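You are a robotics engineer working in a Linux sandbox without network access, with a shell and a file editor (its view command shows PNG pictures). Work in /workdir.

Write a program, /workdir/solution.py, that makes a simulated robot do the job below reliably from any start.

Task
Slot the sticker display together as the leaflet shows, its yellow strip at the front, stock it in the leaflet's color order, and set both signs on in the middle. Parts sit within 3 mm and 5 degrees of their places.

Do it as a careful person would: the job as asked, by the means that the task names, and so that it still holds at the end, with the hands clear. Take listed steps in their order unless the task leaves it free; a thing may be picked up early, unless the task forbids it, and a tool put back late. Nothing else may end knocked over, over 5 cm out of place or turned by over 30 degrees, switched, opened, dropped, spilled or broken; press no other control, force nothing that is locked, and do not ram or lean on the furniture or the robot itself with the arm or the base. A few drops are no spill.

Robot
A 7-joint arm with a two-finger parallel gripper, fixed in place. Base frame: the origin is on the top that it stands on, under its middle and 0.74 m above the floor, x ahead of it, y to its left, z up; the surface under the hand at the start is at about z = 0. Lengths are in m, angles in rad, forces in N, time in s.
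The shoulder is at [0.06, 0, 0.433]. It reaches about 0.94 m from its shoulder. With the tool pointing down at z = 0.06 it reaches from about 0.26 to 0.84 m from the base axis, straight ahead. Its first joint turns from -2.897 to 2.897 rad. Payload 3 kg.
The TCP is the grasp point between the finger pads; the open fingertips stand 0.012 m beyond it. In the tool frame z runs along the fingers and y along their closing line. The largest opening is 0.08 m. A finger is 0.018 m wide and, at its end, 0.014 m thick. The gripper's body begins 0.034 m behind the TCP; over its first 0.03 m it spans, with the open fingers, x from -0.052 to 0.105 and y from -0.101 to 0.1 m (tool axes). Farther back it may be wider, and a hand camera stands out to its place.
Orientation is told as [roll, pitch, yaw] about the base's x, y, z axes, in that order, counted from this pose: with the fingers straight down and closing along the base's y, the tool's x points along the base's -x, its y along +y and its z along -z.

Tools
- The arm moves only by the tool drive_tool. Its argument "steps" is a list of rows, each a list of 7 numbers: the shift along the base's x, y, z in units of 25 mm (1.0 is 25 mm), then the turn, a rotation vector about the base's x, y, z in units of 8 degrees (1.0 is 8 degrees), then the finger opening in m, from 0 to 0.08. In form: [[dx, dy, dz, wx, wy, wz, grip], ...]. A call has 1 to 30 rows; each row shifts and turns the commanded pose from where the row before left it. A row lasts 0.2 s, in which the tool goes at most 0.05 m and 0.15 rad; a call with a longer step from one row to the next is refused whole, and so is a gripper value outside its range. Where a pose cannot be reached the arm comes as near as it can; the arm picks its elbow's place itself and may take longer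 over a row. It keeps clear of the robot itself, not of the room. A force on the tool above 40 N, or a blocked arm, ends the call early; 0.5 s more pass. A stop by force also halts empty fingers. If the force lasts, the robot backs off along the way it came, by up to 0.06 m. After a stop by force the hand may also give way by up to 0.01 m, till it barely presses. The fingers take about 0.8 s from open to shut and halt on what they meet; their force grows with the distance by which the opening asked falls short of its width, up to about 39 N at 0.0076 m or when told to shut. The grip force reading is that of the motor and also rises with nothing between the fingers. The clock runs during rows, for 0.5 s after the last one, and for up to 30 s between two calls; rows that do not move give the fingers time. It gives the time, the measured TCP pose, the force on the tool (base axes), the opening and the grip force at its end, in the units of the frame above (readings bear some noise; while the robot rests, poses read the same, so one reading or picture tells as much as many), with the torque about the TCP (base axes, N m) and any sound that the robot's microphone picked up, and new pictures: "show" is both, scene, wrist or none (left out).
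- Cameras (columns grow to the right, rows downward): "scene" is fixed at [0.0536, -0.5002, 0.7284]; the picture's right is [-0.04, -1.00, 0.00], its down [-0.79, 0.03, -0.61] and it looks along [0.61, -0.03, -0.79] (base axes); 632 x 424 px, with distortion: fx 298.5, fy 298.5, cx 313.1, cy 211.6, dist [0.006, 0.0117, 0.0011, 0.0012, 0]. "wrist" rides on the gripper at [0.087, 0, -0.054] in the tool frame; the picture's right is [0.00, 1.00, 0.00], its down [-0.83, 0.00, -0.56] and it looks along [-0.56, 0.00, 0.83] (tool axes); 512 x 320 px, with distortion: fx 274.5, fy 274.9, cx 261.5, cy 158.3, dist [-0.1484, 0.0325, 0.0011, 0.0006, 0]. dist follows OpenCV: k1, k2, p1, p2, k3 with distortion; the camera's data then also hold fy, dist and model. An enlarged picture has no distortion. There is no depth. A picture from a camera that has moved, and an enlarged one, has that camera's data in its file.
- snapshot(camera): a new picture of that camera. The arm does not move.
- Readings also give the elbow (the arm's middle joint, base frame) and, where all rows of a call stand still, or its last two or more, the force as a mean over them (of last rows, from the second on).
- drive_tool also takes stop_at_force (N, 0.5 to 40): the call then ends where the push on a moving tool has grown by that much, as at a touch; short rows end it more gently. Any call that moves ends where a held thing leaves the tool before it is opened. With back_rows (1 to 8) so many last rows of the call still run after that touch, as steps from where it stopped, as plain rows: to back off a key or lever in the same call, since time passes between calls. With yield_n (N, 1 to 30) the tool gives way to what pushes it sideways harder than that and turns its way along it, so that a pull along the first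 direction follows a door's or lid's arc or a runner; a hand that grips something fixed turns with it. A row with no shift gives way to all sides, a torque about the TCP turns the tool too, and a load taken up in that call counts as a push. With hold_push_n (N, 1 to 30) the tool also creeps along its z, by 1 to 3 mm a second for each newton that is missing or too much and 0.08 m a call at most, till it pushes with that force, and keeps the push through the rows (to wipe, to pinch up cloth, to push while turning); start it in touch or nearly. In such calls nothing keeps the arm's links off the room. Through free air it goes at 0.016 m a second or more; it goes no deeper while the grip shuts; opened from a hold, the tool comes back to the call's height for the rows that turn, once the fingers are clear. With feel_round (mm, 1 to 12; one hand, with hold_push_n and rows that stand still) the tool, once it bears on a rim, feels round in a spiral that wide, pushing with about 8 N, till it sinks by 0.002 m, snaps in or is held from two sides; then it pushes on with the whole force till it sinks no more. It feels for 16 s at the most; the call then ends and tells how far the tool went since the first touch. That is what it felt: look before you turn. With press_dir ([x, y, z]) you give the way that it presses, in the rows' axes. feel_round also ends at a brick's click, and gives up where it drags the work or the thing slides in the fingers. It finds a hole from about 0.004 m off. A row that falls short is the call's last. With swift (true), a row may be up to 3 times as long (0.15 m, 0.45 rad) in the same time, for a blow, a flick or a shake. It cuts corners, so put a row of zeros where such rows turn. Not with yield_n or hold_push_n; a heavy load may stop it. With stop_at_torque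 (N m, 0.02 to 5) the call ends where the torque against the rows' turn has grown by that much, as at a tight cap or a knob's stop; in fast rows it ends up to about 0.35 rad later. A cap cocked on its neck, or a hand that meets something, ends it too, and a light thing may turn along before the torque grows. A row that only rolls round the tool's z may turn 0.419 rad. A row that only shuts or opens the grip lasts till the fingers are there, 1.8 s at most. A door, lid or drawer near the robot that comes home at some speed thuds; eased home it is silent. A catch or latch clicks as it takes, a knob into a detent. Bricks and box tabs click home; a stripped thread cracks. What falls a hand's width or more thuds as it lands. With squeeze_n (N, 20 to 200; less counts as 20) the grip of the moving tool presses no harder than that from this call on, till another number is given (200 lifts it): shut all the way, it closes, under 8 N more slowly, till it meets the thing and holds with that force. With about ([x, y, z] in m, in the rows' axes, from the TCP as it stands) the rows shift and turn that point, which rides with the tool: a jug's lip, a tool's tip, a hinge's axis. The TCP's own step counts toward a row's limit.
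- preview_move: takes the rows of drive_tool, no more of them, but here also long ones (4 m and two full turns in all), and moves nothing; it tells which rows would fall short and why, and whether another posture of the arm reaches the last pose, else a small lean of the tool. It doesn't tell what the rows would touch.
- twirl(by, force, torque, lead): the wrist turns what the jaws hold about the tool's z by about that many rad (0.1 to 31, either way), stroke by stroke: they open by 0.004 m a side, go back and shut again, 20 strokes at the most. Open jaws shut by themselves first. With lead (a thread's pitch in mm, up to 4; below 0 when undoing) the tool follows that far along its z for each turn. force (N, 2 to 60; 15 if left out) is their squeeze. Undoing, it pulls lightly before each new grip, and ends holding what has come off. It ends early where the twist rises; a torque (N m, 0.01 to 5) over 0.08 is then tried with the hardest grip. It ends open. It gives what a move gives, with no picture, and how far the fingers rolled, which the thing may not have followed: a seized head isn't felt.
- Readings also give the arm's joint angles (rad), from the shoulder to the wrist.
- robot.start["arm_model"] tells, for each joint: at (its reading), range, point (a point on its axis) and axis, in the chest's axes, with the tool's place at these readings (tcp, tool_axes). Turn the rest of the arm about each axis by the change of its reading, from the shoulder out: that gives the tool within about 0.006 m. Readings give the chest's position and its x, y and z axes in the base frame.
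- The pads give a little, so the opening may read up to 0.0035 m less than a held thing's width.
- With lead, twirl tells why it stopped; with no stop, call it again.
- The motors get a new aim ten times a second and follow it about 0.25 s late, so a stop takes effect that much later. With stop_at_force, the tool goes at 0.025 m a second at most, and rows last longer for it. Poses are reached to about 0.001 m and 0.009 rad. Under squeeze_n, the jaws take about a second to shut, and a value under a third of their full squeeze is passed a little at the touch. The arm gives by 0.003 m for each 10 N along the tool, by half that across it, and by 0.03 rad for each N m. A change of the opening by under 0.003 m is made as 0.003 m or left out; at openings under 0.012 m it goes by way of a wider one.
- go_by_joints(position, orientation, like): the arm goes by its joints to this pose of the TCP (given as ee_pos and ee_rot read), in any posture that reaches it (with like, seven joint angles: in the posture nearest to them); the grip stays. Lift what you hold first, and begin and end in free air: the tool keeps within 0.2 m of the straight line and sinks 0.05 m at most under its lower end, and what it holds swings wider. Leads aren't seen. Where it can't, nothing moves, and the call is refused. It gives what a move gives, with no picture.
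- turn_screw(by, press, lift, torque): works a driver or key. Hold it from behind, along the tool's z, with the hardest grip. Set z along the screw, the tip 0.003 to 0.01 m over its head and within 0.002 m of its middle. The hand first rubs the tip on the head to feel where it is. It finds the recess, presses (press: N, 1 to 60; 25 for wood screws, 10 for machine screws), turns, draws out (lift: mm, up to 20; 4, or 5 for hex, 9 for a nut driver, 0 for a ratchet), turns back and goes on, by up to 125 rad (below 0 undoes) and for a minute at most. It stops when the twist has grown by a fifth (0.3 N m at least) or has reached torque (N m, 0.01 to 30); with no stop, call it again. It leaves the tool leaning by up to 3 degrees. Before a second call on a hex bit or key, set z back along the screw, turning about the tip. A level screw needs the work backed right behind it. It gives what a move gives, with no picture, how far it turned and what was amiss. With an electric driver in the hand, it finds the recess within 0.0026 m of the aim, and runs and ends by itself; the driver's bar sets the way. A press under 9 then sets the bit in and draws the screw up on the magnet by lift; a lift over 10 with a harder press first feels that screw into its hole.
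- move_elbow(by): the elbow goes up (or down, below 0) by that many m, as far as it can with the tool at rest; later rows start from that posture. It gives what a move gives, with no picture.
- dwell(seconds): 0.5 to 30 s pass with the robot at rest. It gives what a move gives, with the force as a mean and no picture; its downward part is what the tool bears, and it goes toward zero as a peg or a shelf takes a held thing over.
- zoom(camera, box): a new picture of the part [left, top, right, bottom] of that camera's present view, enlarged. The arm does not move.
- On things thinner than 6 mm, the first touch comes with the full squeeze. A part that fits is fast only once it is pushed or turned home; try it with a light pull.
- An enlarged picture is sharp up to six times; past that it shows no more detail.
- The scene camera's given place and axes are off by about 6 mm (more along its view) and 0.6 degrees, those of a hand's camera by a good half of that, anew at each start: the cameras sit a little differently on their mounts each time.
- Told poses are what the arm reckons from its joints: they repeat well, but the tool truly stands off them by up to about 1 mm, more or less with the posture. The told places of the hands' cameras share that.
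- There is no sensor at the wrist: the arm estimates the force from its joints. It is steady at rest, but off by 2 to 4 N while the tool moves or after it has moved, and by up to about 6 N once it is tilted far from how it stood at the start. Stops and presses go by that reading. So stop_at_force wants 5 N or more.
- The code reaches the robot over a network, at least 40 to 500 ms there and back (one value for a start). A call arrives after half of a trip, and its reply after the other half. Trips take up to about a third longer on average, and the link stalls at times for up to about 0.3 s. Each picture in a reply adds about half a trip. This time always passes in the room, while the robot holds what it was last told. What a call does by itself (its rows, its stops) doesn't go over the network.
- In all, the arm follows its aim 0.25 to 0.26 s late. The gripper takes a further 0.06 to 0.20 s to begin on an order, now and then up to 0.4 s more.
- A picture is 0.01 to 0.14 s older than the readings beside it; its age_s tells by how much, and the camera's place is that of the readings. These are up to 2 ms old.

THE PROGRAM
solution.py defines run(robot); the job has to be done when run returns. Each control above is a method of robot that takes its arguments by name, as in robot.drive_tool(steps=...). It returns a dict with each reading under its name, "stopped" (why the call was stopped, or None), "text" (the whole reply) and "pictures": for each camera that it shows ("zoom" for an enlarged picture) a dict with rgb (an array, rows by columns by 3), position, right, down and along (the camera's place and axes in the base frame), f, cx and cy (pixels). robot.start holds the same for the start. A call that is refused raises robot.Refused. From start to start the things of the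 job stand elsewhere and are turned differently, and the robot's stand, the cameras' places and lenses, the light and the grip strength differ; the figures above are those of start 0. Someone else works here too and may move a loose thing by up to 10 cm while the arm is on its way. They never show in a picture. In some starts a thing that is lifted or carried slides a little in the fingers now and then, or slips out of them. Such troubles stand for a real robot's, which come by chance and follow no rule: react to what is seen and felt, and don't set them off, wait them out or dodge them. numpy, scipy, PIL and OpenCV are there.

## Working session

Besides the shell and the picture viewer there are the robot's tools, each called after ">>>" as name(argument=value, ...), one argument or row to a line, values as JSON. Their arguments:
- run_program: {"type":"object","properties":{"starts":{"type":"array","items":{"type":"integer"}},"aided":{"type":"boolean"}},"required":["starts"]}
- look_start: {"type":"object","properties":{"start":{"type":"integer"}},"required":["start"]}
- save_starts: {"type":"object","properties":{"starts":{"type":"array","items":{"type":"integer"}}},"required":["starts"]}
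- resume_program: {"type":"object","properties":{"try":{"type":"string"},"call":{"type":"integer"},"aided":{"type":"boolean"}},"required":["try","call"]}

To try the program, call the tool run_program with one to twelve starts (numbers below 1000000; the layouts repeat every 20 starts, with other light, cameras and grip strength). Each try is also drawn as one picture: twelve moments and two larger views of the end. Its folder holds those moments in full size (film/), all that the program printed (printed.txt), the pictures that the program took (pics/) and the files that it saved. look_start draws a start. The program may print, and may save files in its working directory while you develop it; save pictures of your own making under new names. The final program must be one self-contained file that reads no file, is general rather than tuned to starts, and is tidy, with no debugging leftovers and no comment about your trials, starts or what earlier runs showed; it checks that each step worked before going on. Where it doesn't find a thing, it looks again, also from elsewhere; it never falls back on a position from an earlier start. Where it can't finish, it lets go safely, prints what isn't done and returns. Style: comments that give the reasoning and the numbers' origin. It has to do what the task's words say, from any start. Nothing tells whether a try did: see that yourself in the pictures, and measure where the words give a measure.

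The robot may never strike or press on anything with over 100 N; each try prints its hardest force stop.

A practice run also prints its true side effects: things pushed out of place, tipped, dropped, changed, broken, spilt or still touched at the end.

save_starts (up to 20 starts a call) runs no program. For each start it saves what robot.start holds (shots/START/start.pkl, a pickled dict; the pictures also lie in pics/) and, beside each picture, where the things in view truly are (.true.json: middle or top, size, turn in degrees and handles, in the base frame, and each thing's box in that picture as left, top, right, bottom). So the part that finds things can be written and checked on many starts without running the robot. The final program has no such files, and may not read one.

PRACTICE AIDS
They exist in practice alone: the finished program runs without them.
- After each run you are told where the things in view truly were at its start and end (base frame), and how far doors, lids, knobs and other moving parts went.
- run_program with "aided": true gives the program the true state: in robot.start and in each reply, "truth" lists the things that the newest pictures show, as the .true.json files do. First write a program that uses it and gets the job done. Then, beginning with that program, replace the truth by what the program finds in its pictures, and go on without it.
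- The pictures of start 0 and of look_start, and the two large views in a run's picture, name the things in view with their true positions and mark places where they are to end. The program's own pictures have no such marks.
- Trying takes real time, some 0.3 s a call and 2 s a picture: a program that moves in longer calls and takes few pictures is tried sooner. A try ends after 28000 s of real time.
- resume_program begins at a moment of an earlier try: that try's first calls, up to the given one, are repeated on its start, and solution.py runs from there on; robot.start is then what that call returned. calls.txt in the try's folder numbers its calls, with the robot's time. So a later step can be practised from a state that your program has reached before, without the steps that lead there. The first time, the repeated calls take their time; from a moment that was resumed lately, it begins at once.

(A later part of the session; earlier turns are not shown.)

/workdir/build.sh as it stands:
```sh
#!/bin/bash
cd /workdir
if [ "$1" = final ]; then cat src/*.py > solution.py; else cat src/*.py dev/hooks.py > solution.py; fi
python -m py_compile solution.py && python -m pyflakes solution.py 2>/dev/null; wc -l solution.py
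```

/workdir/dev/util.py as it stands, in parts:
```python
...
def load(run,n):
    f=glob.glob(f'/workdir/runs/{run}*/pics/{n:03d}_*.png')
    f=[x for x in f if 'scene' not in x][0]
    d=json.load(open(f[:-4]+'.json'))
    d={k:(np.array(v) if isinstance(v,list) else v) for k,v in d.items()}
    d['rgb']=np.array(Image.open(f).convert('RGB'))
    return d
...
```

>>> run_program(
  starts=[212,213,214,215,216,217,218,219,220,222,227,229],
  aided=false,
)

```text
start 212: the program ran to its end; ended at 907 s after 385 calls; force stops 0; side effects: none; picture: runs/053_start212/film.png
truly, at the start (base frame, m): low step middle [0.298, -0.264, 0.021], turned 57.0 degrees; high step middle [0.262, -0.191, 0.033], turned 45.0 degrees; stepped side middle [0.38, -0.112, 0.06], turned 45.0 degrees; stepped side middle [0.426, -0.066, 0.06], turned 45.0 degrees; slotted rail middle [0.463, -0.393, 0.02], turned 45.0 degrees; slotted rail middle [0.424, -0.354, 0.02], turned 45.0 degrees; slotted rail middle [0.385, -0.315, 0.02], turned 45.0 degrees; back panel middle [0.346, -0.276, 0.032], turned 45.0 degrees; red sticker box middle [0.913, 0.005, 0.041], turned -140.0 degrees; orange sticker box middle [0.736, 0.192, 0.041], turned 176.0 degrees; yellow sticker box middle [0.783, -0.093, 0.041], turned -48.0 degrees; green sticker box middle [0.678, 0.001, 0.041], turned -136.0 degrees; teal sticker box middle [0.85, 0.061, 0.041], turned 19.0 degrees; blue sticker box middle [0.687, 0.141, 0.041], turned -115.0 degrees; purple sticker box middle [0.762, 0.006, 0.041], turned -77.0 degrees; pink sticker box middle [0.781, 0.125, 0.041], turned 19.0 degrees
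truly, at the end (base frame, m): stepped side middle [0.502, -0.183, 0.07], turned 45.0 degrees; stepped side middle [0.607, -0.078, 0.07], turned 45.0 degrees; slotted rail middle [0.563, -0.139, 0.062], turned 45.0 degrees; slotted rail middle [0.581, -0.157, 0.038], turned 45.0 degrees; slotted rail middle [0.546, -0.122, 0.086], turned 45.0 degrees; back panel middle [0.529, -0.104, 0.098], turned 45.0 degrees; red sticker box middle [0.538, -0.182, 0.059], turned -135.0 degrees; orange sticker box middle [0.572, -0.147, 0.059], turned -135.0 degrees; yellow sticker box middle [0.605, -0.114, 0.059], turned -135.0 degrees; green sticker box middle [0.521, -0.164, 0.083], turned -135.0 degrees; teal sticker box middle [0.554, -0.13, 0.083], turned 45.0 degrees; blue sticker box middle [0.588, -0.097, 0.083], turned -136.0 degrees; purple sticker box middle [0.503, -0.147, 0.107], turned -135.0 degrees; pink sticker box middle [0.538, -0.112, 0.107], turned 45.0 degrees; brown sticker box middle [0.571, -0.08, 0.107], turned -135.0 degrees; large sign middle [0.528, -0.104, 0.146], turned 45.0 degrees
The display is built, stocked and signed.

start 213: the program ran to its end; ended at 888 s after 420 calls; force stops 0; side effects: none; picture: runs/053_start213/film.png
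truly, at the start (base frame, m): low step middle [0.304, -0.233, 0.021], turned 45.0 degrees; high step middle [0.262, -0.191, 0.033], turned 45.0 degrees; stepped side middle [0.38, -0.112, 0.06], turned 45.0 degrees; stepped side middle [0.426, -0.066, 0.06], turned 45.0 degrees; slotted rail middle [0.463, -0.393, 0.02], turned 45.0 degrees; slotted rail middle [0.424, -0.354, 0.02], turned 45.0 degrees; slotted rail middle [0.385, -0.315, 0.02], turned 45.0 degrees; back panel middle [0.346, -0.276, 0.032], turned 45.0 degrees; red sticker box middle [0.606, -0.265, 0.041], turned 131.0 degrees; orange sticker box middle [0.813, 0.001, 0.041], turned 82.0 degrees; yellow sticker box middle [0.667, -0.046, 0.041], turned 61.0 degrees; green sticker box middle [0.708, 0.158, 0.041], turned 23.0 degrees; teal sticker box middle [0.612, 0.18, 0.041], turned -48.0 degrees; blue sticker box middle [0.627, 0.052, 0.041], turned -145.0 degrees; purple sticker box middle [0.819, 0.202, 0.009], turned -51.0 degrees; pink sticker box middle [0.728, -0.165, 0.041], turned 107.0 degrees
truly, at the end (base frame, m): stepped side middle [0.608, -0.079, 0.07], turned 45.0 degrees; stepped side middle [0.502, -0.183, 0.07], turned 45.0 degrees; slotted rail middle [0.564, -0.14, 0.062], turned 45.0 degrees; slotted rail middle [0.581, -0.157, 0.038], turned 44.0 degrees; slotted rail middle [0.546, -0.122, 0.086], turned 45.0 degrees; back panel middle [0.529, -0.105, 0.098], turned 45.0 degrees; red sticker box middle [0.537, -0.182, 0.059], turned -135.0 degrees; orange sticker box middle [0.572, -0.148, 0.059], turned 45.0 degrees; yellow sticker box middle [0.606, -0.115, 0.059], turned 45.0 degrees; green sticker box middle [0.52, -0.165, 0.083], turned 45.0 degrees; teal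 sticker box middle [0.554, -0.13, 0.083], turned -135.0 degrees; blue sticker box middle [0.589, -0.098, 0.083], turned -135.0 degrees; purple sticker box middle [0.503, -0.147, 0.107], turned 45.0 degrees; pink sticker box middle [0.538, -0.115, 0.107], turned 45.0 degrees; brown sticker box middle [0.571, -0.081, 0.107], turned -135.0 degrees; large sign middle [0.529, -0.106, 0.146], turned 45.0 degrees
The display is built, stocked and signed.

start 214: the program ran to its end; ended at 875 s after 379 calls; force stops 0; side effects: none; picture: runs/053_start214/film.png
truly, at the start (base frame, m): low step middle [0.25, -0.13, 0.021], turned 0.0 degrees; high step middle [0.25, -0.07, 0.033], turned 0.0 degrees; stepped side middle [0.39, -0.098, 0.06], turned 0.0 degrees; stepped side middle [0.455, -0.098, 0.06], turned 0.0 degrees; slotted rail middle [0.25, -0.355, 0.02], turned 0.0 degrees; slotted rail middle [0.25, -0.3, 0.02], turned 0.0 degrees; slotted rail middle [0.25, -0.245, 0.02], turned 0.0 degrees; back panel middle [0.25, -0.19, 0.032], turned 0.0 degrees; red sticker box middle [0.87, -0.315, 0.041], turned -10.0 degrees; orange sticker box middle [0.735, -0.278, 0.041], turned 153.0 degrees; yellow sticker box middle [0.637, -0.107, 0.041], turned 153.0 degrees; green sticker box middle [0.749, -0.151, 0.041], turned -60.0 degrees; teal sticker box middle [0.837, -0.361, 0.041], turned -38.0 degrees; blue sticker box middle [0.627, -0.263, 0.041], turned 89.0 degrees; purple sticker box middle [0.746, -0.219, 0.041], turned -104.0 degrees; pink sticker box middle [0.682, -0.347, 0.041], turned -58.0 degrees
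truly, at the end (base frame, m): stepped side middle [0.575, -0.235, 0.07], turned 0.0 degrees; stepped side middle [0.426, -0.235, 0.07], turned 0.0 degrees; slotted rail middle [0.501, -0.223, 0.086], turned 0.0 degrees; slotted rail middle [0.501, -0.272, 0.038], turned 0.0 degrees; slotted rail middle [0.501, -0.247, 0.062], turned 0.0 degrees; back panel middle [0.5, -0.198, 0.098], turned 0.0 degrees; red sticker box middle [0.453, -0.259, 0.059], turned 180.0 degrees; orange sticker box middle [0.501, -0.259, 0.059], turned 180.0 degrees; yellow sticker box middle [0.549, -0.258, 0.059], turned -180.0 degrees; green sticker box middle [0.453, -0.236, 0.083], turned -1.0 degrees; teal sticker box middle [0.501, -0.234, 0.083], turned 0.0 degrees; blue sticker box middle [0.547, -0.236, 0.083], turned -180.0 degrees; purple sticker box middle [0.453, -0.211, 0.107], turned 180.0 degrees; pink sticker box middle [0.501, -0.211, 0.107], turned 0.0 degrees; brown sticker box middle [0.547, -0.211, 0.107], turned -180.0 degrees; large sign middle [0.501, -0.199, 0.146], turned 0.0 degrees
The display is built, stocked and signed.

start 215: the program ran to its end; ended at 840 s after 343 calls; force stops 0; side effects: none; picture: runs/053_start215/film.png
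truly, at the start (base frame, m): low step middle [0.269, 0.085, 0.021], turned 45.0 degrees; high step middle [0.226, 0.127, 0.033], turned 45.0 degrees; stepped side middle [0.345, 0.206, 0.06], turned 45.0 degrees; stepped side middle [0.391, 0.252, 0.06], turned 45.0 degrees; slotted rail middle [0.428, -0.074, 0.02], turned 45.0 degrees; slotted rail middle [0.389, -0.035, 0.02], turned 45.0 degrees; slotted rail middle [0.35, 0.003, 0.02], turned 45.0 degrees; back panel middle [0.311, 0.042, 0.032], turned 45.0 degrees; red sticker box middle [0.585, 0.355, 0.041], turned -14.0 degrees; orange sticker box middle [0.677, 0.148, 0.041], turned 97.0 degrees; yellow sticker box middle [0.675, 0.537, 0.041], turned -43.0 degrees; green sticker box middle [0.82, 0.281, 0.041], turned 57.0 degrees; teal sticker box middle [0.512, 0.42, 0.041], turned 32.0 degrees; blue sticker box middle [0.682, 0.247, 0.041], turned 155.0 degrees; purple sticker box middle [0.62, 0.121, 0.041], turned -40.0 degrees; pink sticker box middle [0.743, 0.416, 0.041], turned 148.0 degrees
truly, at the end (base frame, m): high step middle [0.505, 0.203, 0.051], turned 45.0 degrees; stepped side middle [0.572, 0.241, 0.07], turned 45.0 degrees; stepped side middle [0.467, 0.135, 0.07], turned 45.0 degrees; slotted rail middle [0.545, 0.162, 0.038], turned 45.0 degrees; slotted rail middle [0.529, 0.179, 0.062], turned 45.0 degrees; slotted rail middle [0.511, 0.196, 0.086], turned 45.0 degrees; back panel middle [0.494, 0.214, 0.098], turned 45.0 degrees; red sticker box middle [0.502, 0.137, 0.059], turned -135.0 degrees; orange sticker box middle [0.537, 0.171, 0.059], turned 45.0 degrees; yellow sticker box middle [0.57, 0.204, 0.059], turned 45.0 degrees; green sticker box middle [0.487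, 0.153, 0.083], turned 45.0 degrees; teal sticker box middle [0.52, 0.187, 0.083], turned 45.0 degrees; blue sticker box middle [0.554, 0.221, 0.083], turned -134.0 degrees; purple sticker box middle [0.469, 0.171, 0.107], turned 45.0 degrees; pink sticker box middle [0.503, 0.203, 0.107], turned -135.0 degrees; brown sticker box middle [0.535, 0.236, 0.107], turned -135.0 degrees
The display is built, stocked and signed.

start 216: the program ran to its end; ended at 973 s after 403 calls; force stops 0; side effects: none; picture: runs/053_start216/film.png
truly, at the start (base frame, m): low step middle [0.289, -0.233, 0.021], turned -143.0 degrees; high step middle [0.262, -0.191, 0.033], turned 45.0 degrees; stepped side middle [0.38, -0.112, 0.06], turned 45.0 degrees; stepped side middle [0.426, -0.066, 0.06], turned 45.0 degrees; slotted rail middle [0.463, -0.393, 0.02], turned 45.0 degrees; slotted rail middle [0.424, -0.354, 0.02], turned 45.0 degrees; slotted rail middle [0.385, -0.315, 0.02], turned 45.0 degrees; back panel middle [0.346, -0.276, 0.032], turned 45.0 degrees; red sticker box middle [0.737, 0.189, 0.041], turned 61.0 degrees; orange sticker box middle [0.762, 0.009, 0.041], turned -74.0 degrees; yellow sticker box middle [0.863, 0.052, 0.041], turned -65.0 degrees; green sticker box middle [0.537, -0.001, 0.041], turned -137.0 degrees; teal sticker box middle [0.598, 0.17, 0.041], turned -19.0 degrees; blue sticker box middle [0.67, -0.176, 0.041], turned 100.0 degrees; purple sticker box middle [0.716, -0.139, 0.041], turned 67.0 degrees; pink sticker box middle [0.799, -0.04, 0.041], turned 75.0 degrees
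truly, at the end (base frame, m): high step middle [0.539, -0.115, 0.051], turned 45.0 degrees; stepped side middle [0.502, -0.184, 0.07], turned 45.0 degrees; stepped side middle [0.608, -0.078, 0.07], turned 45.0 degrees; slotted rail middle [0.563, -0.139, 0.062], turned 45.0 degrees; slotted rail middle [0.581, -0.157, 0.038], turned 45.0 degrees; slotted rail middle [0.546, -0.122, 0.086], turned 45.0 degrees; back panel middle [0.529, -0.105, 0.098], turned 45.0 degrees; red sticker box middle [0.537, -0.182, 0.059], turned 45.0 degrees; orange sticker box middle [0.571, -0.147, 0.059], turned -135.0 degrees; yellow sticker box middle [0.606, -0.115, 0.059], turned 45.0 degrees; green sticker box middle [0.521, -0.164, 0.083], turned -135.0 degrees; teal sticker box middle [0.555, -0.13, 0.083], turned 44.0 degrees; blue sticker box middle [0.587, -0.096, 0.083], turned 45.0 degrees; purple sticker box middle [0.503, -0.147, 0.107], turned 45.0 degrees; pink sticker box middle [0.537, -0.114, 0.107], turned 45.0 degrees; brown sticker box middle [0.57, -0.081, 0.107], turned 45.0 degrees
The display is built, stocked and signed.

start 217: the program ran to its end; ended at 723 s after 349 calls; force stops 0; side effects: none; picture: runs/053_start217/film.png
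truly, at the start (base frame, m): low step middle [0.15, -0.28, 0.021], turned 0.0 degrees; high step middle [0.15, -0.22, 0.033], turned 0.0 degrees; stepped side middle [0.29, -0.248, 0.06], turned 0.0 degrees; stepped side middle [0.355, -0.248, 0.06], turned 0.0 degrees; slotted rail middle [0.15, -0.505, 0.02], turned 0.0 degrees; slotted rail middle [0.15, -0.45, 0.02], turned 0.0 degrees; slotted rail middle [0.15, -0.395, 0.02], turned 0.0 degrees; back panel middle [0.15, -0.34, 0.032], turned 0.0 degrees; red sticker box middle [0.621, -0.503, 0.041], turned 101.0 degrees; orange sticker box middle [0.723, -0.199, 0.041], turned 57.0 degrees; yellow sticker box middle [0.75, -0.28, 0.041], turned -96.0 degrees; green sticker box middle [0.635, -0.398, 0.041], turned 139.0 degrees; teal sticker box middle [0.719, -0.452, 0.041], turned 11.0 degrees; blue sticker box middle [0.54, -0.308, 0.041], turned -105.0 degrees; purple sticker box middle [0.554, -0.368, 0.041], turned 42.0 degrees; pink sticker box middle [0.591, -0.28, 0.041], turned 163.0 degrees
truly, at the end (base frame, m): stepped side middle [0.475, -0.385, 0.07], turned 0.0 degrees; stepped side middle [0.326, -0.385, 0.07], turned 0.0 degrees; slotted rail middle [0.4, -0.396, 0.062], turned 0.0 degrees; slotted rail middle [0.4, -0.422, 0.038], turned 0.0 degrees; slotted rail middle [0.401, -0.373, 0.086], turned 0.0 degrees; back panel middle [0.401, -0.348, 0.098], turned 0.0 degrees; red sticker box middle [0.352, -0.408, 0.059], turned 0.0 degrees; orange sticker box middle [0.4, -0.409, 0.059], turned 0.0 degrees; yellow sticker box middle [0.448, -0.408, 0.059], turned 180.0 degrees; green sticker box middle [0.352, -0.384, 0.083], turned 180.0 degrees; teal sticker box middle [0.399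, -0.384, 0.083], turned -1.0 degrees; blue sticker box middle [0.448, -0.384, 0.083], turned 180.0 degrees; purple sticker box middle [0.352, -0.359, 0.107], turned 0.0 degrees; pink sticker box middle [0.4, -0.361, 0.107], turned 0.0 degrees; brown sticker box middle [0.447, -0.361, 0.107], turned 180.0 degrees; large sign middle [0.401, -0.348, 0.146], turned 0.0 degrees
The display is built, stocked and signed.

start 218: the program ran to its end; ended at 990 s after 431 calls; force stops 0; side effects: none; picture: runs/053_start218/film.png
truly, at the start (base frame, m): low step middle [0.304, -0.233, 0.021], turned 45.0 degrees; high step middle [0.262, -0.191, 0.033], turned 45.0 degrees; stepped side middle [0.38, -0.112, 0.06], turned 45.0 degrees; stepped side middle [0.426, -0.066, 0.06], turned 45.0 degrees; slotted rail middle [0.463, -0.393, 0.02], turned 45.0 degrees; slotted rail middle [0.424, -0.354, 0.02], turned 45.0 degrees; slotted rail middle [0.385, -0.315, 0.02], turned 45.0 degrees; back panel middle [0.346, -0.276, 0.032], turned 45.0 degrees; red sticker box middle [0.818, 0.059, 0.041], turned -23.0 degrees; orange sticker box middle [0.614, 0.208, 0.041], turned 116.0 degrees; yellow sticker box middle [0.625, -0.216, 0.041], turned 65.0 degrees; green sticker box middle [0.682, 0.113, 0.041], turned -72.0 degrees; teal sticker box middle [0.923, 0.018, 0.041], turned -24.0 degrees; blue sticker box middle [0.864, -0.045, 0.041], turned -123.0 degrees; purple sticker box middle [0.665, -0.163, 0.041], turned 65.0 degrees; pink sticker box middle [0.869, 0.088, 0.041], turned -134.0 degrees
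truly, at the end (base frame, m): stepped side middle [0.502, -0.184, 0.07], turned 45.0 degrees; stepped side middle [0.608, -0.078, 0.07], turned 45.0 degrees; slotted rail middle [0.581, -0.157, 0.038], turned 45.0 degrees; slotted rail middle [0.564, -0.139, 0.062], turned 45.0 degrees; slotted rail middle [0.546, -0.122, 0.086], turned 45.0 degrees; back panel middle [0.529, -0.105, 0.098], turned 45.0 degrees; red sticker box middle [0.538, -0.182, 0.059], turned 45.0 degrees; orange sticker box middle [0.572, -0.147, 0.059], turned 45.0 degrees; yellow sticker box middle [0.605, -0.115, 0.059], turned 45.0 degrees; green sticker box middle [0.52, -0.165, 0.083], turned -135.0 degrees; teal sticker box middle [0.555, -0.131, 0.083], turned -135.0 degrees; blue sticker box middle [0.589, -0.098, 0.083], turned 45.0 degrees; purple sticker box middle [0.504, -0.147, 0.107], turned 45.0 degrees; pink sticker box middle [0.538, -0.115, 0.107], turned -135.0 degrees; brown sticker box middle [0.57, -0.079, 0.107], turned -135.0 degrees; large sign middle [0.529, -0.105, 0.146], turned 45.0 degrees
The display is built, stocked and signed.

start 219: the program ran to its end; ended at 865 s after 383 calls; force stops 0; side effects: none; picture: runs/053_start219/film.png
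truly, at the start (base frame, m): low step middle [0.304, -0.233, 0.021], turned 45.0 degrees; high step middle [0.262, -0.191, 0.033], turned 45.0 degrees; stepped side middle [0.38, -0.112, 0.06], turned 45.0 degrees; stepped side middle [0.426, -0.066, 0.06], turned 45.0 degrees; slotted rail middle [0.463, -0.393, 0.02], turned 45.0 degrees; slotted rail middle [0.424, -0.354, 0.02], turned 45.0 degrees; slotted rail middle [0.385, -0.315, 0.02], turned 45.0 degrees; back panel middle [0.346, -0.276, 0.032], turned 45.0 degrees; red sticker box middle [0.798, 0.071, 0.041], turned 57.0 degrees; orange sticker box middle [0.871, -0.037, 0.041], turned 73.0 degrees; yellow sticker box middle [0.72, 0.229, 0.041], turned -70.0 degrees; green sticker box middle [0.656, -0.181, 0.041], turned -155.0 degrees; teal sticker box middle [0.863, 0.066, 0.041], turned 130.0 degrees; blue sticker box middle [0.721, -0.19, 0.041], turned -93.0 degrees; purple sticker box middle [0.661, 0.032, 0.041], turned 160.0 degrees; pink sticker box middle [0.542, 0.072, 0.041], turned -5.0 degrees
truly, at the end (base frame, m): stepped side middle [0.502, -0.184, 0.07], turned 45.0 degrees; stepped side middle [0.607, -0.078, 0.07], turned 45.0 degrees; slotted rail middle [0.563, -0.14, 0.062], turned 45.0 degrees; slotted rail middle [0.581, -0.157, 0.038], turned 45.0 degrees; slotted rail middle [0.546, -0.123, 0.086], turned 45.0 degrees; back panel middle [0.529, -0.105, 0.098], turned 45.0 degrees; red sticker box middle [0.538, -0.182, 0.059], turned 45.0 degrees; orange sticker box middle [0.572, -0.148, 0.059], turned 45.0 degrees; yellow sticker box middle [0.605, -0.113, 0.059], turned -135.0 degrees; green sticker box middle [0.52, -0.165, 0.083], turned -135.0 degrees;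 teal sticker box middle [0.554, -0.131, 0.083], turned -134.0 degrees; blue sticker box middle [0.587, -0.097, 0.083], turned -135.0 degrees; purple sticker box middle [0.504, -0.149, 0.107], turned -135.0 degrees; pink sticker box middle [0.537, -0.115, 0.107], turned 46.0 degrees; brown sticker box middle [0.57, -0.082, 0.107], turned -135.0 degrees; large sign middle [0.528, -0.106, 0.146], turned 46.0 degrees
The display is built, stocked and signed.

start 220: the program ran to its end; ended at 709 s after 345 calls; force stops 0; side effects: none; picture: runs/053_start220/film.png
truly, at the start (base frame, m): low step middle [0.301, -0.219, 0.021], turned -133.0 degrees; high step middle [0.262, -0.191, 0.033], turned 45.0 degrees; stepped side middle [0.38, -0.112, 0.06], turned 45.0 degrees; stepped side middle [0.426, -0.066, 0.06], turned 45.0 degrees; slotted rail middle [0.463, -0.393, 0.02], turned 45.0 degrees; slotted rail middle [0.424, -0.354, 0.02], turned 45.0 degrees; slotted rail middle [0.385, -0.315, 0.02], turned 45.0 degrees; back panel middle [0.346, -0.276, 0.032], turned 45.0 degrees; red sticker box middle [0.717, 0.03, 0.041], turned 77.0 degrees; orange sticker box middle [0.675, -0.158, 0.041], turned 10.0 degrees; yellow sticker box middle [0.878, 0.017, 0.041], turned -80.0 degrees; green sticker box middle [0.583, -0.278, 0.041], turned -61.0 degrees; teal sticker box middle [0.865, 0.087, 0.041], turned 26.0 degrees; blue sticker box middle [0.774, -0.063, 0.041], turned -106.0 degrees; purple sticker box middle [0.803, -0.107, 0.041], turned 30.0 degrees; pink sticker box middle [0.643, 0.208, 0.041], turned 85.0 degrees
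truly, at the end (base frame, m): high step middle [0.54, -0.116, 0.051], turned 45.0 degrees; stepped side middle [0.502, -0.184, 0.07], turned 45.0 degrees; stepped side middle [0.608, -0.078, 0.07], turned 45.0 degrees; slotted rail middle [0.581, -0.157, 0.038], turned 45.0 degrees; slotted rail middle [0.564, -0.14, 0.062], turned 45.0 degrees; slotted rail middle [0.547, -0.123, 0.086], turned 45.0 degrees; back panel middle [0.529, -0.105, 0.098], turned 45.0 degrees; red sticker box middle [0.538, -0.182, 0.059], turned 45.0 degrees; orange sticker box middle [0.571, -0.149, 0.059], turned 45.0 degrees; yellow sticker box middle [0.607, -0.116, 0.059], turned 45.0 degrees; green sticker box middle [0.521, -0.165, 0.083], turned 45.0 degrees; teal sticker box middle [0.555, -0.132, 0.083], turned 45.0 degrees; blue sticker box middle [0.587, -0.098, 0.083], turned -135.0 degrees; purple sticker box middle [0.504, -0.149, 0.107], turned 45.0 degrees; pink sticker box middle [0.537, -0.115, 0.107], turned 45.0 degrees; brown sticker box middle [0.57, -0.082, 0.107], turned 45.0 degrees
The display is built, stocked and signed.

start 222: the program ran to its end; ended at 1017 s after 425 calls; force stops 0; side effects: none; picture: runs/053_start222/film.png
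truly, at the start (base frame, m): low step middle [0.25, -0.18, 0.021], turned 0.0 degrees; high step middle [0.25, -0.12, 0.033], turned 0.0 degrees; stepped side middle [0.39, -0.148, 0.06], turned 0.0 degrees; stepped side middle [0.455, -0.148, 0.06], turned 0.0 degrees; slotted rail middle [0.25, -0.405, 0.02], turned 0.0 degrees; slotted rail middle [0.25, -0.35, 0.02], turned 0.0 degrees; slotted rail middle [0.25, -0.295, 0.02], turned 0.0 degrees; back panel middle [0.25, -0.24, 0.032], turned 0.0 degrees; red sticker box middle [0.464, -0.398, 0.041], turned 173.0 degrees; orange sticker box middle [0.763, -0.307, 0.041], turned 38.0 degrees; yellow sticker box middle [0.637, -0.438, 0.041], turned 118.0 degrees; green sticker box middle [0.544, -0.411, 0.041], turned 168.0 degrees; teal sticker box middle [0.863, -0.188, 0.041], turned 152.0 degrees; blue sticker box middle [0.674, -0.37, 0.041], turned -143.0 degrees; purple sticker box middle [0.495, -0.129, 0.041], turned 161.0 degrees; pink sticker box middle [0.73, -0.183, 0.041], turned -18.0 degrees
truly, at the end (base frame, m): stepped side middle [0.574, -0.285, 0.07], turned 0.0 degrees; stepped side middle [0.424, -0.285, 0.07], turned 0.0 degrees; slotted rail middle [0.499, -0.273, 0.086], turned 0.0 degrees; slotted rail middle [0.499, -0.322, 0.038], turned 0.0 degrees; slotted rail middle [0.499, -0.298, 0.062], turned 0.0 degrees; back panel middle [0.499, -0.248, 0.098], turned 0.0 degrees; red sticker box middle [0.451, -0.309, 0.059], turned 180.0 degrees; orange sticker box middle [0.499, -0.309, 0.059], turned 0.0 degrees; yellow sticker box middle [0.547, -0.309, 0.059], turned -180.0 degrees; green sticker box middle [0.45, -0.284, 0.083], turned -180.0 degrees; teal sticker box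 middle [0.498, -0.285, 0.083], turned 0.0 degrees; blue sticker box middle [0.546, -0.287, 0.083], turned 180.0 degrees; purple sticker box middle [0.452, -0.26, 0.107], turned -179.0 degrees; pink sticker box middle [0.499, -0.262, 0.107], turned -180.0 degrees; brown sticker box middle [0.546, -0.26, 0.107], turned -180.0 degrees; large sign middle [0.499, -0.248, 0.146], turned 0.0 degrees
The display is built, stocked and signed.

start 227: the program ran to its end; ended at 1662 s after 1136 calls; force stops 0; side effects: sd flag is still touched; picture: runs/053_start227/film.png
truly, at the start (base frame, m): low step middle [0.259, -0.146, 0.021], turned 40.0 degrees; high step middle [0.262, -0.049, 0.033], turned 45.0 degrees; stepped side middle [0.38, 0.03, 0.06], turned 45.0 degrees; stepped side middle [0.426, 0.076, 0.06], turned 45.0 degrees; slotted rail middle [0.463, -0.251, 0.02], turned 45.0 degrees; slotted rail middle [0.424, -0.212, 0.02], turned 45.0 degrees; slotted rail middle [0.385, -0.173, 0.02], turned 45.0 degrees; back panel middle [0.346, -0.134, 0.032], turned 45.0 degrees; red sticker box middle [0.802, 0.076, 0.041], turned -59.0 degrees; orange sticker box middle [0.845, 0.336, 0.023], turned 51.0 degrees; yellow sticker box middle [0.75, 0.143, 0.041], turned -163.0 degrees; green sticker box middle [0.719, 0.221, 0.041], turned 133.0 degrees; teal sticker box middle [0.907, 0.179, 0.041], turned 163.0 degrees; blue sticker box middle [0.49, 0.185, 0.041], turned 41.0 degrees; purple sticker box middle [0.624, 0.223, 0.041], turned 18.0 degrees; pink sticker box middle [0.764, 0.023, 0.041], turned -68.0 degrees
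truly, at the end (base frame, m): low step middle [0.557, 0.008, 0.039], turned 45.0 degrees; high step middle [0.54, 0.026, 0.051], turned 45.0 degrees; stepped side middle [0.608, 0.063, 0.07], turned 45.0 degrees; stepped side middle [0.503, -0.043, 0.07], turned 45.0 degrees; slotted rail middle [0.547, 0.018, 0.086], turned 45.0 degrees; slotted rail middle [0.581, -0.017, 0.038], turned 45.0 degrees; slotted rail middle [0.564, 0.001, 0.062], turned 45.0 degrees; back panel middle [0.53, 0.036, 0.098], turned 45.0 degrees; red sticker box middle [0.802, 0.076, 0.041], turned -59.0 degrees; orange sticker box middle [0.845, 0.336, 0.023], turned 51.0 degrees; yellow sticker box middle [0.75, 0.143, 0.041], turned -163.0 degrees; green sticker box middle [0.719, 0.221, 0.041], turned 133.0 degrees; teal sticker box middle [0.907, 0.179, 0.041], turned 163.0 degrees; blue sticker box middle [0.507, -0.13, 0.041], turned -30.0 degrees; purple sticker box middle [0.624, 0.223, 0.041], turned 19.0 degrees; pink sticker box middle [0.764, 0.023, 0.041], turned -68.0 degrees
The small sign is given up for now: the arm fell 91 mm and 122 degrees short (None).
The yellow box is given up for now: the arm fell 94 mm and 120 degrees short (None).
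The orange box is given up for now: the arm fell 95 mm and 119 degrees short (None).
The red box is given up for now: the arm fell 99 mm and 117 degrees short (None).
The blue box is given up for now: the arm fell 97 mm and 116 degrees short (None).
The teal box is given up for now: the arm fell 98 mm and 115 degrees short (None).
The green box is given up for now: the arm fell 97 mm and 114 degrees short (None).
The brown box is given up for now: the arm fell 98 mm and 112 degrees short (None).
The pink box is given up for now: the arm fell 93 mm and 110 degrees short (None).
The purple box is given up for now: the arm fell 94 mm and 107 degrees short (None).
The header sign is given up for now: the arm fell 90 mm and 103 degrees short (None).
The small sign is given up for now: the arm fell 98 mm and 90 degrees short (None).
The yellow box is given up for now: the arm fell 56 mm and 17 degrees short (None).
The orange box is given up for now: the arm fell 58 mm and 13 degrees short (None).
The red box is given up for now: the arm fell 65 mm and 13 degrees short (None).
The blue box is given up for now: the arm fell 66 mm and 13 degrees short (None).
The teal box is given up for now: the arm fell 60 mm and 13 degrees short (None).
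The green box is given up for now: the arm fell 65 mm and 13 degrees short (None).
The brown box is given up for now: the arm fell 65 mm and 13 degrees short (None).
The pink box is given up for now: the arm fell 65 mm and 13 degrees short (None).
The purple box is given up for now: the arm fell 65 mm and 13 degrees short (None).
The header sign is given up for now: the arm fell 61 mm and 13 degrees short (None).
Not in place: small sign, yellow box, orange box, red box, blue box, teal box, green box, brown box, pink box, purple box, header sign.

start 229: the program ran to its end; ended at 749 s after 352 calls; force stops 0; side effects: none; picture: runs/053_start229/film.png
truly, at the start (base frame, m): low step middle [0.304, -0.233, 0.021], turned 45.0 degrees; high step middle [0.262, -0.191, 0.033], turned 45.0 degrees; stepped side middle [0.38, -0.112, 0.06], turned 45.0 degrees; stepped side middle [0.426, -0.066, 0.06], turned 45.0 degrees; slotted rail middle [0.463, -0.393, 0.02], turned 45.0 degrees; slotted rail middle [0.424, -0.354, 0.02], turned 45.0 degrees; slotted rail middle [0.385, -0.315, 0.02], turned 45.0 degrees; back panel middle [0.346, -0.276, 0.032], turned 45.0 degrees; red sticker box middle [0.732, 0.182, 0.041], turned -44.0 degrees; orange sticker box middle [0.605, 0.19, 0.041], turned -170.0 degrees; yellow sticker box middle [0.657, 0.091, 0.041], turned 167.0 degrees; green sticker box middle [0.694, 0.223, 0.041], turned 47.0 degrees; teal sticker box middle [0.889, -0.016, 0.041], turned 156.0 degrees; blue sticker box middle [0.657, -0.192, 0.041], turned -136.0 degrees; purple sticker box middle [0.757, 0.094, 0.041], turned -114.0 degrees; pink sticker box middle [0.871, 0.059, 0.041], turned 166.0 degrees
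truly, at the end (base frame, m): high step middle [0.54, -0.115, 0.051], turned 45.0 degrees; stepped side middle [0.608, -0.078, 0.07], turned 45.0 degrees; stepped side middle [0.502, -0.183, 0.07], turned 45.0 degrees; slotted rail middle [0.564, -0.138, 0.062], turned 45.0 degrees; slotted rail middle [0.582, -0.156, 0.038], turned 45.0 degrees; slotted rail middle [0.546, -0.121, 0.086], turned 45.0 degrees; back panel middle [0.529, -0.104, 0.098], turned 45.0 degrees; red sticker box middle [0.538, -0.181, 0.059], turned -135.0 degrees; orange sticker box middle [0.572, -0.147, 0.059], turned -135.0 degrees; yellow sticker box middle [0.604, -0.114, 0.059], turned 45.0 degrees; green sticker box middle [0.521, -0.165, 0.083], turned 45.0 degrees; teal sticker box middle [0.554, -0.131, 0.083], turned -135.0 degrees; blue sticker box middle [0.588, -0.096, 0.083], turned -135.0 degrees; purple sticker box middle [0.504, -0.147, 0.107], turned -135.0 degrees; pink sticker box middle [0.538, -0.114, 0.107], turned -135.0 degrees; brown sticker box middle [0.571, -0.078, 0.107], turned 45.0 degrees
The display is built, stocked and signed.
```

View /workdir/runs/053_start227/film.png

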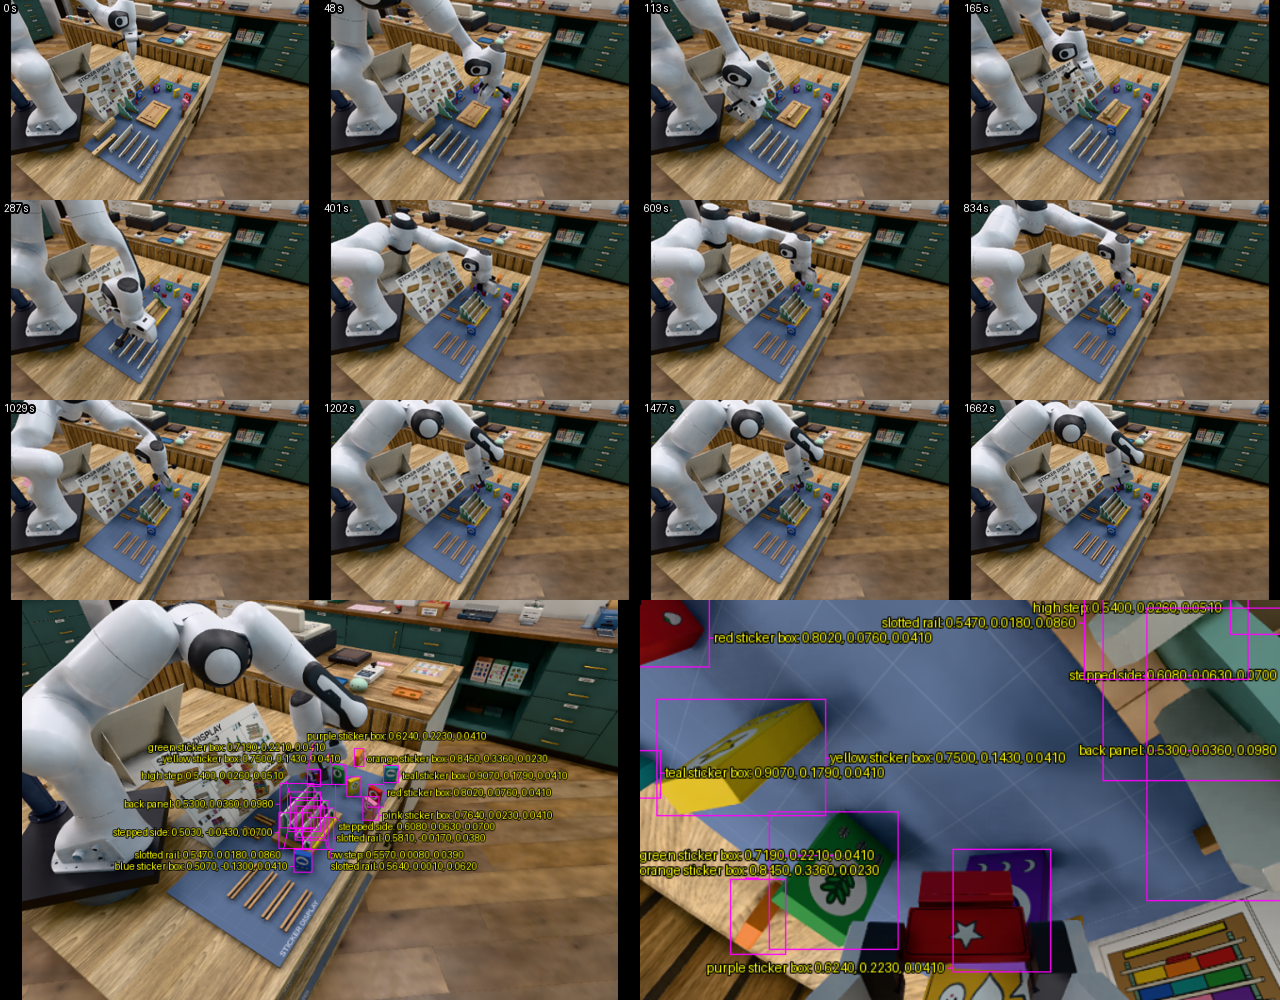

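```bash
cd /workdir; awk '$4=="zoom"{printf "%s(%d) ",$1,$2}' runs/053_start227/calls.txt; echo; sed -n '140,215p' runs/053_start227/calls.txt | tr '\n' ';'; echo; ls runs/053_start227/pics | grep png | tr '\n' ' '; ls runs/053_start227
```

```text
1(1) 3(4) 5(9) 7(12) 12(29) 14(34) 16(41) 18(45) 20(48) 22(54) 24(59) 27(81) 29(87) 31(89) 35(94) 37(100) 41(107) 43(112) 45(116) 49(121) 51(126) 55(133) 57(139) 59(143) 63(148) 65(153) 70(165) 72(172) 75(185) 77(193) 79(196) 84(208) 89(221) 91(222) 96(230) 103(247) 106(255) 108(258) 110(260) 115(269) 120(281) 122(287) 124(290) 129(299) 133(307) 135(311) 137(314) 142(323) 146(332) 148(335) 150(337) 155(346) 159(355) 161(358) 163(360) 168(370) 172(380) 175(390) 177(392) 692(1076) 694(1078) 
140 318.8 s drive_tool;141 323.1 s drive_tool;142 323.2 s zoom;143 328.1 s drive_tool;144 329.6 s drive_tool;145 331.9 s drive_tool;146 332.0 s zoom;147 335.3 s drive_tool;148 335.4 s zoom;149 337.6 s drive_tool;150 337.8 s zoom;151 339.5 s drive_tool;152 340.6 s drive_tool;153 342.0 s drive_tool;154 346.5 s drive_tool;155 346.6 s zoom;156 351.5 s drive_tool;157 352.9 s drive_tool;158 355.2 s drive_tool;159 355.4 s zoom;160 358.3 s drive_tool;161 358.4 s zoom;162 360.2 s drive_tool;163 360.3 s zoom;164 362.1 s drive_tool;165 363.3 s drive_tool;166 364.7 s drive_tool;167 370.2 s drive_tool;168 370.4 s zoom;169 376.6 s drive_tool;170 377.7 s drive_tool;171 379.9 s drive_tool;172 380.1 s zoom;173 387.3 s drive_tool;174 389.9 s drive_tool;175 390.0 s zoom;176 392.3 s drive_tool;177 392.4 s zoom;178 394.2 s drive_tool;179 395.6 s drive_tool;180 397.1 s drive_tool;181 401.1 s drive_tool;182 401.9 s drive_tool;183 403.5 s drive_tool;184 406.2 s drive_tool;185 407.8 s drive_tool;186 408.9 s drive_tool;187 410.8 s drive_tool;188 411.6 s drive_tool;189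 412.4 s drive_tool;190 414.3 s drive_tool;191 415.2 s drive_tool;192 416.0 s drive_tool;193 417.9 s drive_tool;194 418.7 s drive_tool;195 419.6 s drive_tool;196 421.4 s drive_tool;197 422.3 s drive_tool;198 423.1 s drive_tool;199 425.0 s drive_tool;200 425.9 s drive_tool;201 426.7 s drive_tool;202 428.6 s drive_tool;203 429.4 s drive_tool;204 430.3 s drive_tool;205 432.2 s drive_tool;206 433.0 s drive_tool;207 433.8 s drive_tool;208 435.8 s drive_tool;209 436.6 s drive_tool;210 437.4 s drive_tool;211 439.3 s drive_tool;212 440.1 s drive_tool;213 441.0 s drive_tool;214 442.9 s drive_tool;215 443.7 s drive_tool;
000_scene.png 000_wrist.png 001_zoom.png 003_zoom.png 006_zoom.png 008_zoom.png 015_zoom.png 018_zoom.png 021_zoom.png 023_zoom.png 026_zoom.png 029_zoom.png 032_zoom.png 036_zoom.png 039_zoom.png 041_zoom.png 046_zoom.png 049_zoom.png 054_zoom.png 057_zoom.png 059_zoom.png 064_zoom.png 067_zoom.png 072_zoom.png 074_zoom.png 077_zoom.png 081_zoom.png 084_zoom.png 090_zoom.png 092_zoom.png 096_zoom.png 099_zoom.png 101_zoom.png 107_zoom.png 113_zoom.png 115_zoom.png 120_zoom.png 128_zoom.png 132_zoom.png 134_zoom.png 136_zoom.png 142_zoom.png 147_zoom.png 150_zoom.png 152_zoom.png 157_zoom.png 162_zoom.png 164_zoom.png 166_zoom.png 172_zoom.png 176_zoom.png 178_zoom.png 180_zoom.png 186_zoom.png 190_zoom.png 192_zoom.png 195_zoom.png 200_zoom.png 205_zoom.png 208_zoom.png 210_zoom.png 744_zoom.png 746_zoom.png calls.txt
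film
film.png
pics
printed.txt
solution.py
```

```bash
cd /workdir && echo '{"real":1200,"scene":0,"calls":200}' > dev/cfg.json && ./build.sh && python3 -c "
import pickle;s=pickle.load(open('shots/7/start.pkl','rb'));print(s['arm_model']['range'])"
```

```text
2648 solution.py
[[-2.86234, 2.86234], [-1.72788, 1.72788], [-2.86234, 2.86234], [0.10472, 3.03687], [-2.86234, 2.86234], [-0.57596, 3.12414], [-3.64774, 2.07694]]
```

>>> run_program(
  starts=[227],
  aided=true,
)

```text
start 227: the program ran to its end; ended at 423 s after 200 calls; force stops 0; side effects: sd yellow is still touched; picture: runs/054_start227/film.png
truly, at the start (base frame, m): low step middle [0.259, -0.146, 0.021], turned 40.0 degrees; high step middle [0.262, -0.049, 0.033], turned 45.0 degrees; stepped side middle [0.38, 0.03, 0.06], turned 45.0 degrees; stepped side middle [0.426, 0.076, 0.06], turned 45.0 degrees; slotted rail middle [0.463, -0.251, 0.02], turned 45.0 degrees; slotted rail middle [0.424, -0.212, 0.02], turned 45.0 degrees; slotted rail middle [0.385, -0.173, 0.02], turned 45.0 degrees; back panel middle [0.346, -0.134, 0.032], turned 45.0 degrees; red sticker box middle [0.802, 0.076, 0.041], turned -59.0 degrees; orange sticker box middle [0.845, 0.336, 0.023], turned 51.0 degrees; yellow sticker box middle [0.75, 0.143, 0.041], turned -163.0 degrees; green sticker box middle [0.719, 0.221, 0.041], turned 133.0 degrees; teal sticker box middle [0.907, 0.179, 0.041], turned 163.0 degrees; blue sticker box middle [0.49, 0.185, 0.041], turned 41.0 degrees; purple sticker box middle [0.624, 0.223, 0.041], turned 18.0 degrees; pink sticker box middle [0.764, 0.023, 0.041], turned -68.0 degrees
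truly, at the end (base frame, m): low step middle [0.557, 0.008, 0.039], turned 45.0 degrees; high step middle [0.54, 0.026, 0.051], turned 45.0 degrees; stepped side middle [0.502, -0.042, 0.07], turned 45.0 degrees; stepped side middle [0.607, 0.063, 0.07], turned 45.0 degrees; slotted rail middle [0.546, 0.019, 0.086], turned 45.0 degrees; slotted rail middle [0.58, -0.016, 0.038], turned 45.0 degrees; slotted rail middle [0.564, 0.002, 0.062], turned 45.0 degrees; back panel middle [0.528, 0.036, 0.098], turned 45.0 degrees; red sticker box middle [0.802, 0.076, 0.041], turned -59.0 degrees; orange sticker box middle [0.845, 0.336, 0.023], turned 51.0 degrees; yellow sticker box middle [0.605, 0.024, 0.14], turned -135.0 degrees; green sticker box middle [0.719, 0.221, 0.041], turned 133.0 degrees; teal sticker box middle [0.907, 0.179, 0.041], turned 163.0 degrees; blue sticker box middle [0.506, -0.129, 0.041], turned -30.0 degrees; purple sticker box middle [0.624, 0.223, 0.041], turned 18.0 degrees; pink sticker box middle [0.764, 0.023, 0.041], turned -68.0 degrees
```

```bash
cd /workdir; tail -32 runs/054_start227/log.txt | cut -c1-220; awk '$1>=150' runs/054_start227/joints.txt | awk 'NR%2==0' | head -30; cat > solution.py <<'E'
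def run(robot):
    s = robot.start
    print({k: s.get(k) for k in ('time_s', 'ee_pos', 'ee_rot', 'joint angles', 'elbow', 'stopped', 'text')})
E
```

```text
[143  316s]   held merit 1.82 (-0.2 -0.0 0.2)(0.0 -0.1 -0.1) gap 4.3  TRUE-est (1 0 -0) tilt 0/0 yaw -0
[144  321s]   lower h=0.9 off (-0.0 -0.5) F (-1 -0 0)  
[147  324s]   inspect middle rail ok 1 merit 1.93 0.6 mm 0.2 deg (-0.2 -0.6 0.2)  TRUE-est (1 0 0) tilt 0/0 yaw -0
[147  324s] REAR RAIL real 460 cpu 42 j3 -0.5
[151  330s]   last look 1.93 (-0.3 -0.0 -0.0)(0.0 0.0 -0.0)  TRUE-est (-0 0 0) tilt 0/0 yaw -0
[154  334s]   took rear rail (12 0 24) w 5 open 12 gap 4.3 lean 0 roll 0 price 3.77 r 0.52  TRUE-est (-0 0 0) tilt 0/0 yaw -0
[156  338s]   held merit 1.76 (-0.2 -0.0 0.3)(0.0 -0.2 -0.1) gap 4.3  TRUE-est (1 -0 -0) tilt 0/0 yaw -0
[157  343s]   lower h=1.0 off (0.6 0.1) F (-1 0 1)  
[160  346s]   inspect rear rail BAD 1 merit 1.72 5.8 mm 3.8 deg (-0.1 1.4 5.7)  TRUE-est (1 -0 -5) tilt 0/4 yaw 0
[162  349s]   inspect rear rail ok 2 merit 1.85 1.0 mm 0.1 deg (0.2 -0.3 0.9)  TRUE-est (1 0 -0) tilt 0/0 yaw -0
[162  349s] BACK PANEL real 497 cpu 45 j3 -0.5
[166  354s]   last look 1.74 (-0.2 -0.0 -0.0)(0.0 0.0 -0.0)  TRUE-est (0 1 0) tilt 0/0 yaw -0
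[169  359s]   took back panel (-12 0 42) w 5 open 24 gap 4.3 lean 0 roll 0 price 3.04 r 0.37  TRUE-est (0 1 0) tilt 0/0 yaw -0
[171  364s]   held merit 1.66 (-0.1 -0.0 0.3)(-0.0 -0.1 -0.1) gap 4.3  TRUE-est (1 -0 0) tilt 0/0 yaw 0
[172  371s]   lower h=0.4 off (-0.6 0.6) F (-1 1 3)  
[175  373s]   inspect back panel ok 1 merit 1.88 0.6 mm 0.3 deg (-0.7 0.3 0.2)  TRUE-est (1 0 0) tilt 0/0 yaw 0
[175  373s] SMALL SIGN real 537 cpu 46 j3 -0.6
[180  386s]   last look 1.37 (0.1 -0.2 -0.0)(0.0 -0.0 -0.1) 
[183  390s]   took small sign (0 0 35) w 36 open 45 gap 35.4 lean 0 roll 0 price 4.10 r 0.68 
[185  395s]   held merit 1.50 (1.7 0.1 -0.2)(-0.0 0.5 0.0) gap 35.4 
[185  395s]   display True share 0.77 (0.3 0.1 0.4)(0.0 -0.0 0.1)
[186  399s]   lower h=-0.4 off (0.6 0.0) F (-0 1 2)  
[189  403s]   display True share 0.74 (0.2 0.3 -0.5)(-0.0 0.0 0.1)
[189  403s]   inspect small sign ok 1 merit 1.55 0.6 mm 0.3 deg (0.6 -0.4 -0.2) 
[189  403s] YELLOW BOX real 577 cpu 49 j3 -0.7
[194  414s]   last look 1.45 (0.2 -0.1 0.0)(-0.0 -0.0 1.0)  TRUE-est (1 0 0) tilt 0/0 yaw -1
[198  419s]   held merit 1.54 (0.8 0.0 -0.4)(0.0 0.0 -0.0) gap 45.1  TRUE-est (-0 -0 1) tilt 0/0 yaw 0
[198  419s]   took yellow box (0 0 60) w 46 open 64 gap 45.1 lean 0 roll 0 price 3.46 r 0.76  TRUE-est (1 0 0) tilt 0/0 yaw -1
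[200  423s]   held merit 1.67 (0.4 0.0 -0.2)(0.0 -0.3 -0.0) gap 45.1  TRUE-est (0 -0 2) tilt 0/0 yaw 0
[200  423s]   display True share 0.74 (0.0 -0.5 0.1)(-0.0 -0.0 0.0)
[200  423s] STOP calls
[200  423s] END real 604
152 -0.173 0.77 -0.253 2.258 0.946 0.22 -2.079
154 -0.136 0.714 -0.297 2.295 0.908 0.25 -2.042
157 0.525 0.588 -0.384 2.356 0.756 0.311 -1.316
159 0.651 0.426 -0.545 2.426 0.581 0.405 -1.182
163 0.3 0.169 -0.602 2.908 0.607 0.176 -1.684
167 -0.168 0.62 -0.035 2.529 1.929 0.023 -2.913
169 -0.264 0.548 0.065 2.583 1.813 -0.042 -2.81
172 0.55 0.499 -0.377 2.44 0.653 0.297 -1.203
174 0.688 0.326 -0.557 2.501 0.449 0.401 -1.049
177 1.051 0.937 -0.855 1.854 0.96 0.838 1.778
181 0.937 1.129 -0.707 1.731 1.087 0.726 1.726
183 0.956 1.086 -0.728 1.763 1.063 0.74 1.735
186 0.653 0.805 -0.571 2.152 1.012 0.487 0.065
188 0.749 0.665 -0.696 2.225 0.867 0.562 0.164
191 0.387 0.878 -0.223 1.518 0.251 0.773 -1.796
195 0.375 1.045 -0.206 1.44 0.284 0.681 -1.833
197 0.379 1.0 -0.209 1.463 0.274 0.703 -1.827
```

>>> resume_program(
  try="053_start227",
  call=181,
)

```text
start 227: the program ran to its end; ended at 401 s after 0 calls; force stops 0; side effects: sd flag is still touched; picture: runs/055_start227/film.png
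truly, at the start (base frame, m): low step middle [0.259, -0.146, 0.021], turned 40.0 degrees; high step middle [0.262, -0.049, 0.033], turned 45.0 degrees; stepped side middle [0.38, 0.03, 0.06], turned 45.0 degrees; stepped side middle [0.426, 0.076, 0.06], turned 45.0 degrees; slotted rail middle [0.463, -0.251, 0.02], turned 45.0 degrees; slotted rail middle [0.424, -0.212, 0.02], turned 45.0 degrees; slotted rail middle [0.385, -0.173, 0.02], turned 45.0 degrees; back panel middle [0.346, -0.134, 0.032], turned 45.0 degrees; red sticker box middle [0.802, 0.076, 0.041], turned -59.0 degrees; orange sticker box middle [0.845, 0.336, 0.023], turned 51.0 degrees; yellow sticker box middle [0.75, 0.143, 0.041], turned -163.0 degrees; green sticker box middle [0.719, 0.221, 0.041], turned 133.0 degrees; teal sticker box middle [0.907, 0.179, 0.041], turned 163.0 degrees; blue sticker box middle [0.49, 0.185, 0.041], turned 41.0 degrees; purple sticker box middle [0.624, 0.223, 0.041], turned 18.0 degrees; pink sticker box middle [0.764, 0.023, 0.041], turned -68.0 degrees
truly, at the end (base frame, m): low step middle [0.557, 0.008, 0.039], turned 45.0 degrees; high step middle [0.54, 0.026, 0.051], turned 45.0 degrees; stepped side middle [0.608, 0.063, 0.07], turned 45.0 degrees; stepped side middle [0.503, -0.043, 0.07], turned 45.0 degrees; slotted rail middle [0.547, 0.018, 0.086], turned 45.0 degrees; slotted rail middle [0.581, -0.017, 0.038], turned 45.0 degrees; slotted rail middle [0.564, 0.001, 0.062], turned 45.0 degrees; back panel middle [0.53, 0.036, 0.098], turned 45.0 degrees; red sticker box middle [0.802, 0.076, 0.041], turned -59.0 degrees; orange sticker box middle [0.845, 0.336, 0.023], turned 51.0 degrees; yellow sticker box middle [0.75, 0.143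, 0.041], turned -163.0 degrees; green sticker box middle [0.719, 0.221, 0.041], turned 133.0 degrees; teal sticker box middle [0.907, 0.179, 0.041], turned 163.0 degrees; blue sticker box middle [0.507, -0.13, 0.041], turned -30.0 degrees; purple sticker box middle [0.624, 0.223, 0.041], turned 19.0 degrees; pink sticker box middle [0.764, 0.023, 0.041], turned -68.0 degrees
{'time_s': 401.1, 'ee_pos': [0.653, 0.1399, 0.0739], 'ee_rot': [0.002, 0.01, -2.583], 'joint angles': [1.274, 1.478, -1.178, 1.799, 1.576, 1.162, 2.073], 'elbow': [0.2259, 0.281, 0.431], 'stopped': None, 'text': "time_s: 401.1\nee_pos: [0.653, 0.1399, 0.0739]\nee_rot: [0.002, 0.01, -2.583]\ncontact_force: [0.7, -0.8, -0.5]\ntorque: [0.09, 0.09, 0.04]\nfinger_gap: 0.0354\ngrasp_force: 18.1\njoint angles: [1.274, 1.478, -1.178, 1.799, 1.576, 1.162, 2.073]\nelbow: [0.2259, 0.281, 0.431]\nout of reach, approached as far as the arm can: row 8 (row 8: joint 7 at its end (1 is at the shoulder); short by 0.012 m and 0.087 rad)\njoints allow a turn about the tool's z of: [0.0, -5.585]\nchest position: [-0.0001, -0.0001, 0.433]\nchest axes: [[1.0, -0.0001, 0.0], [0.0001, 1.0, 0.0], [0.0, 0.0, 1.0]]"}
```

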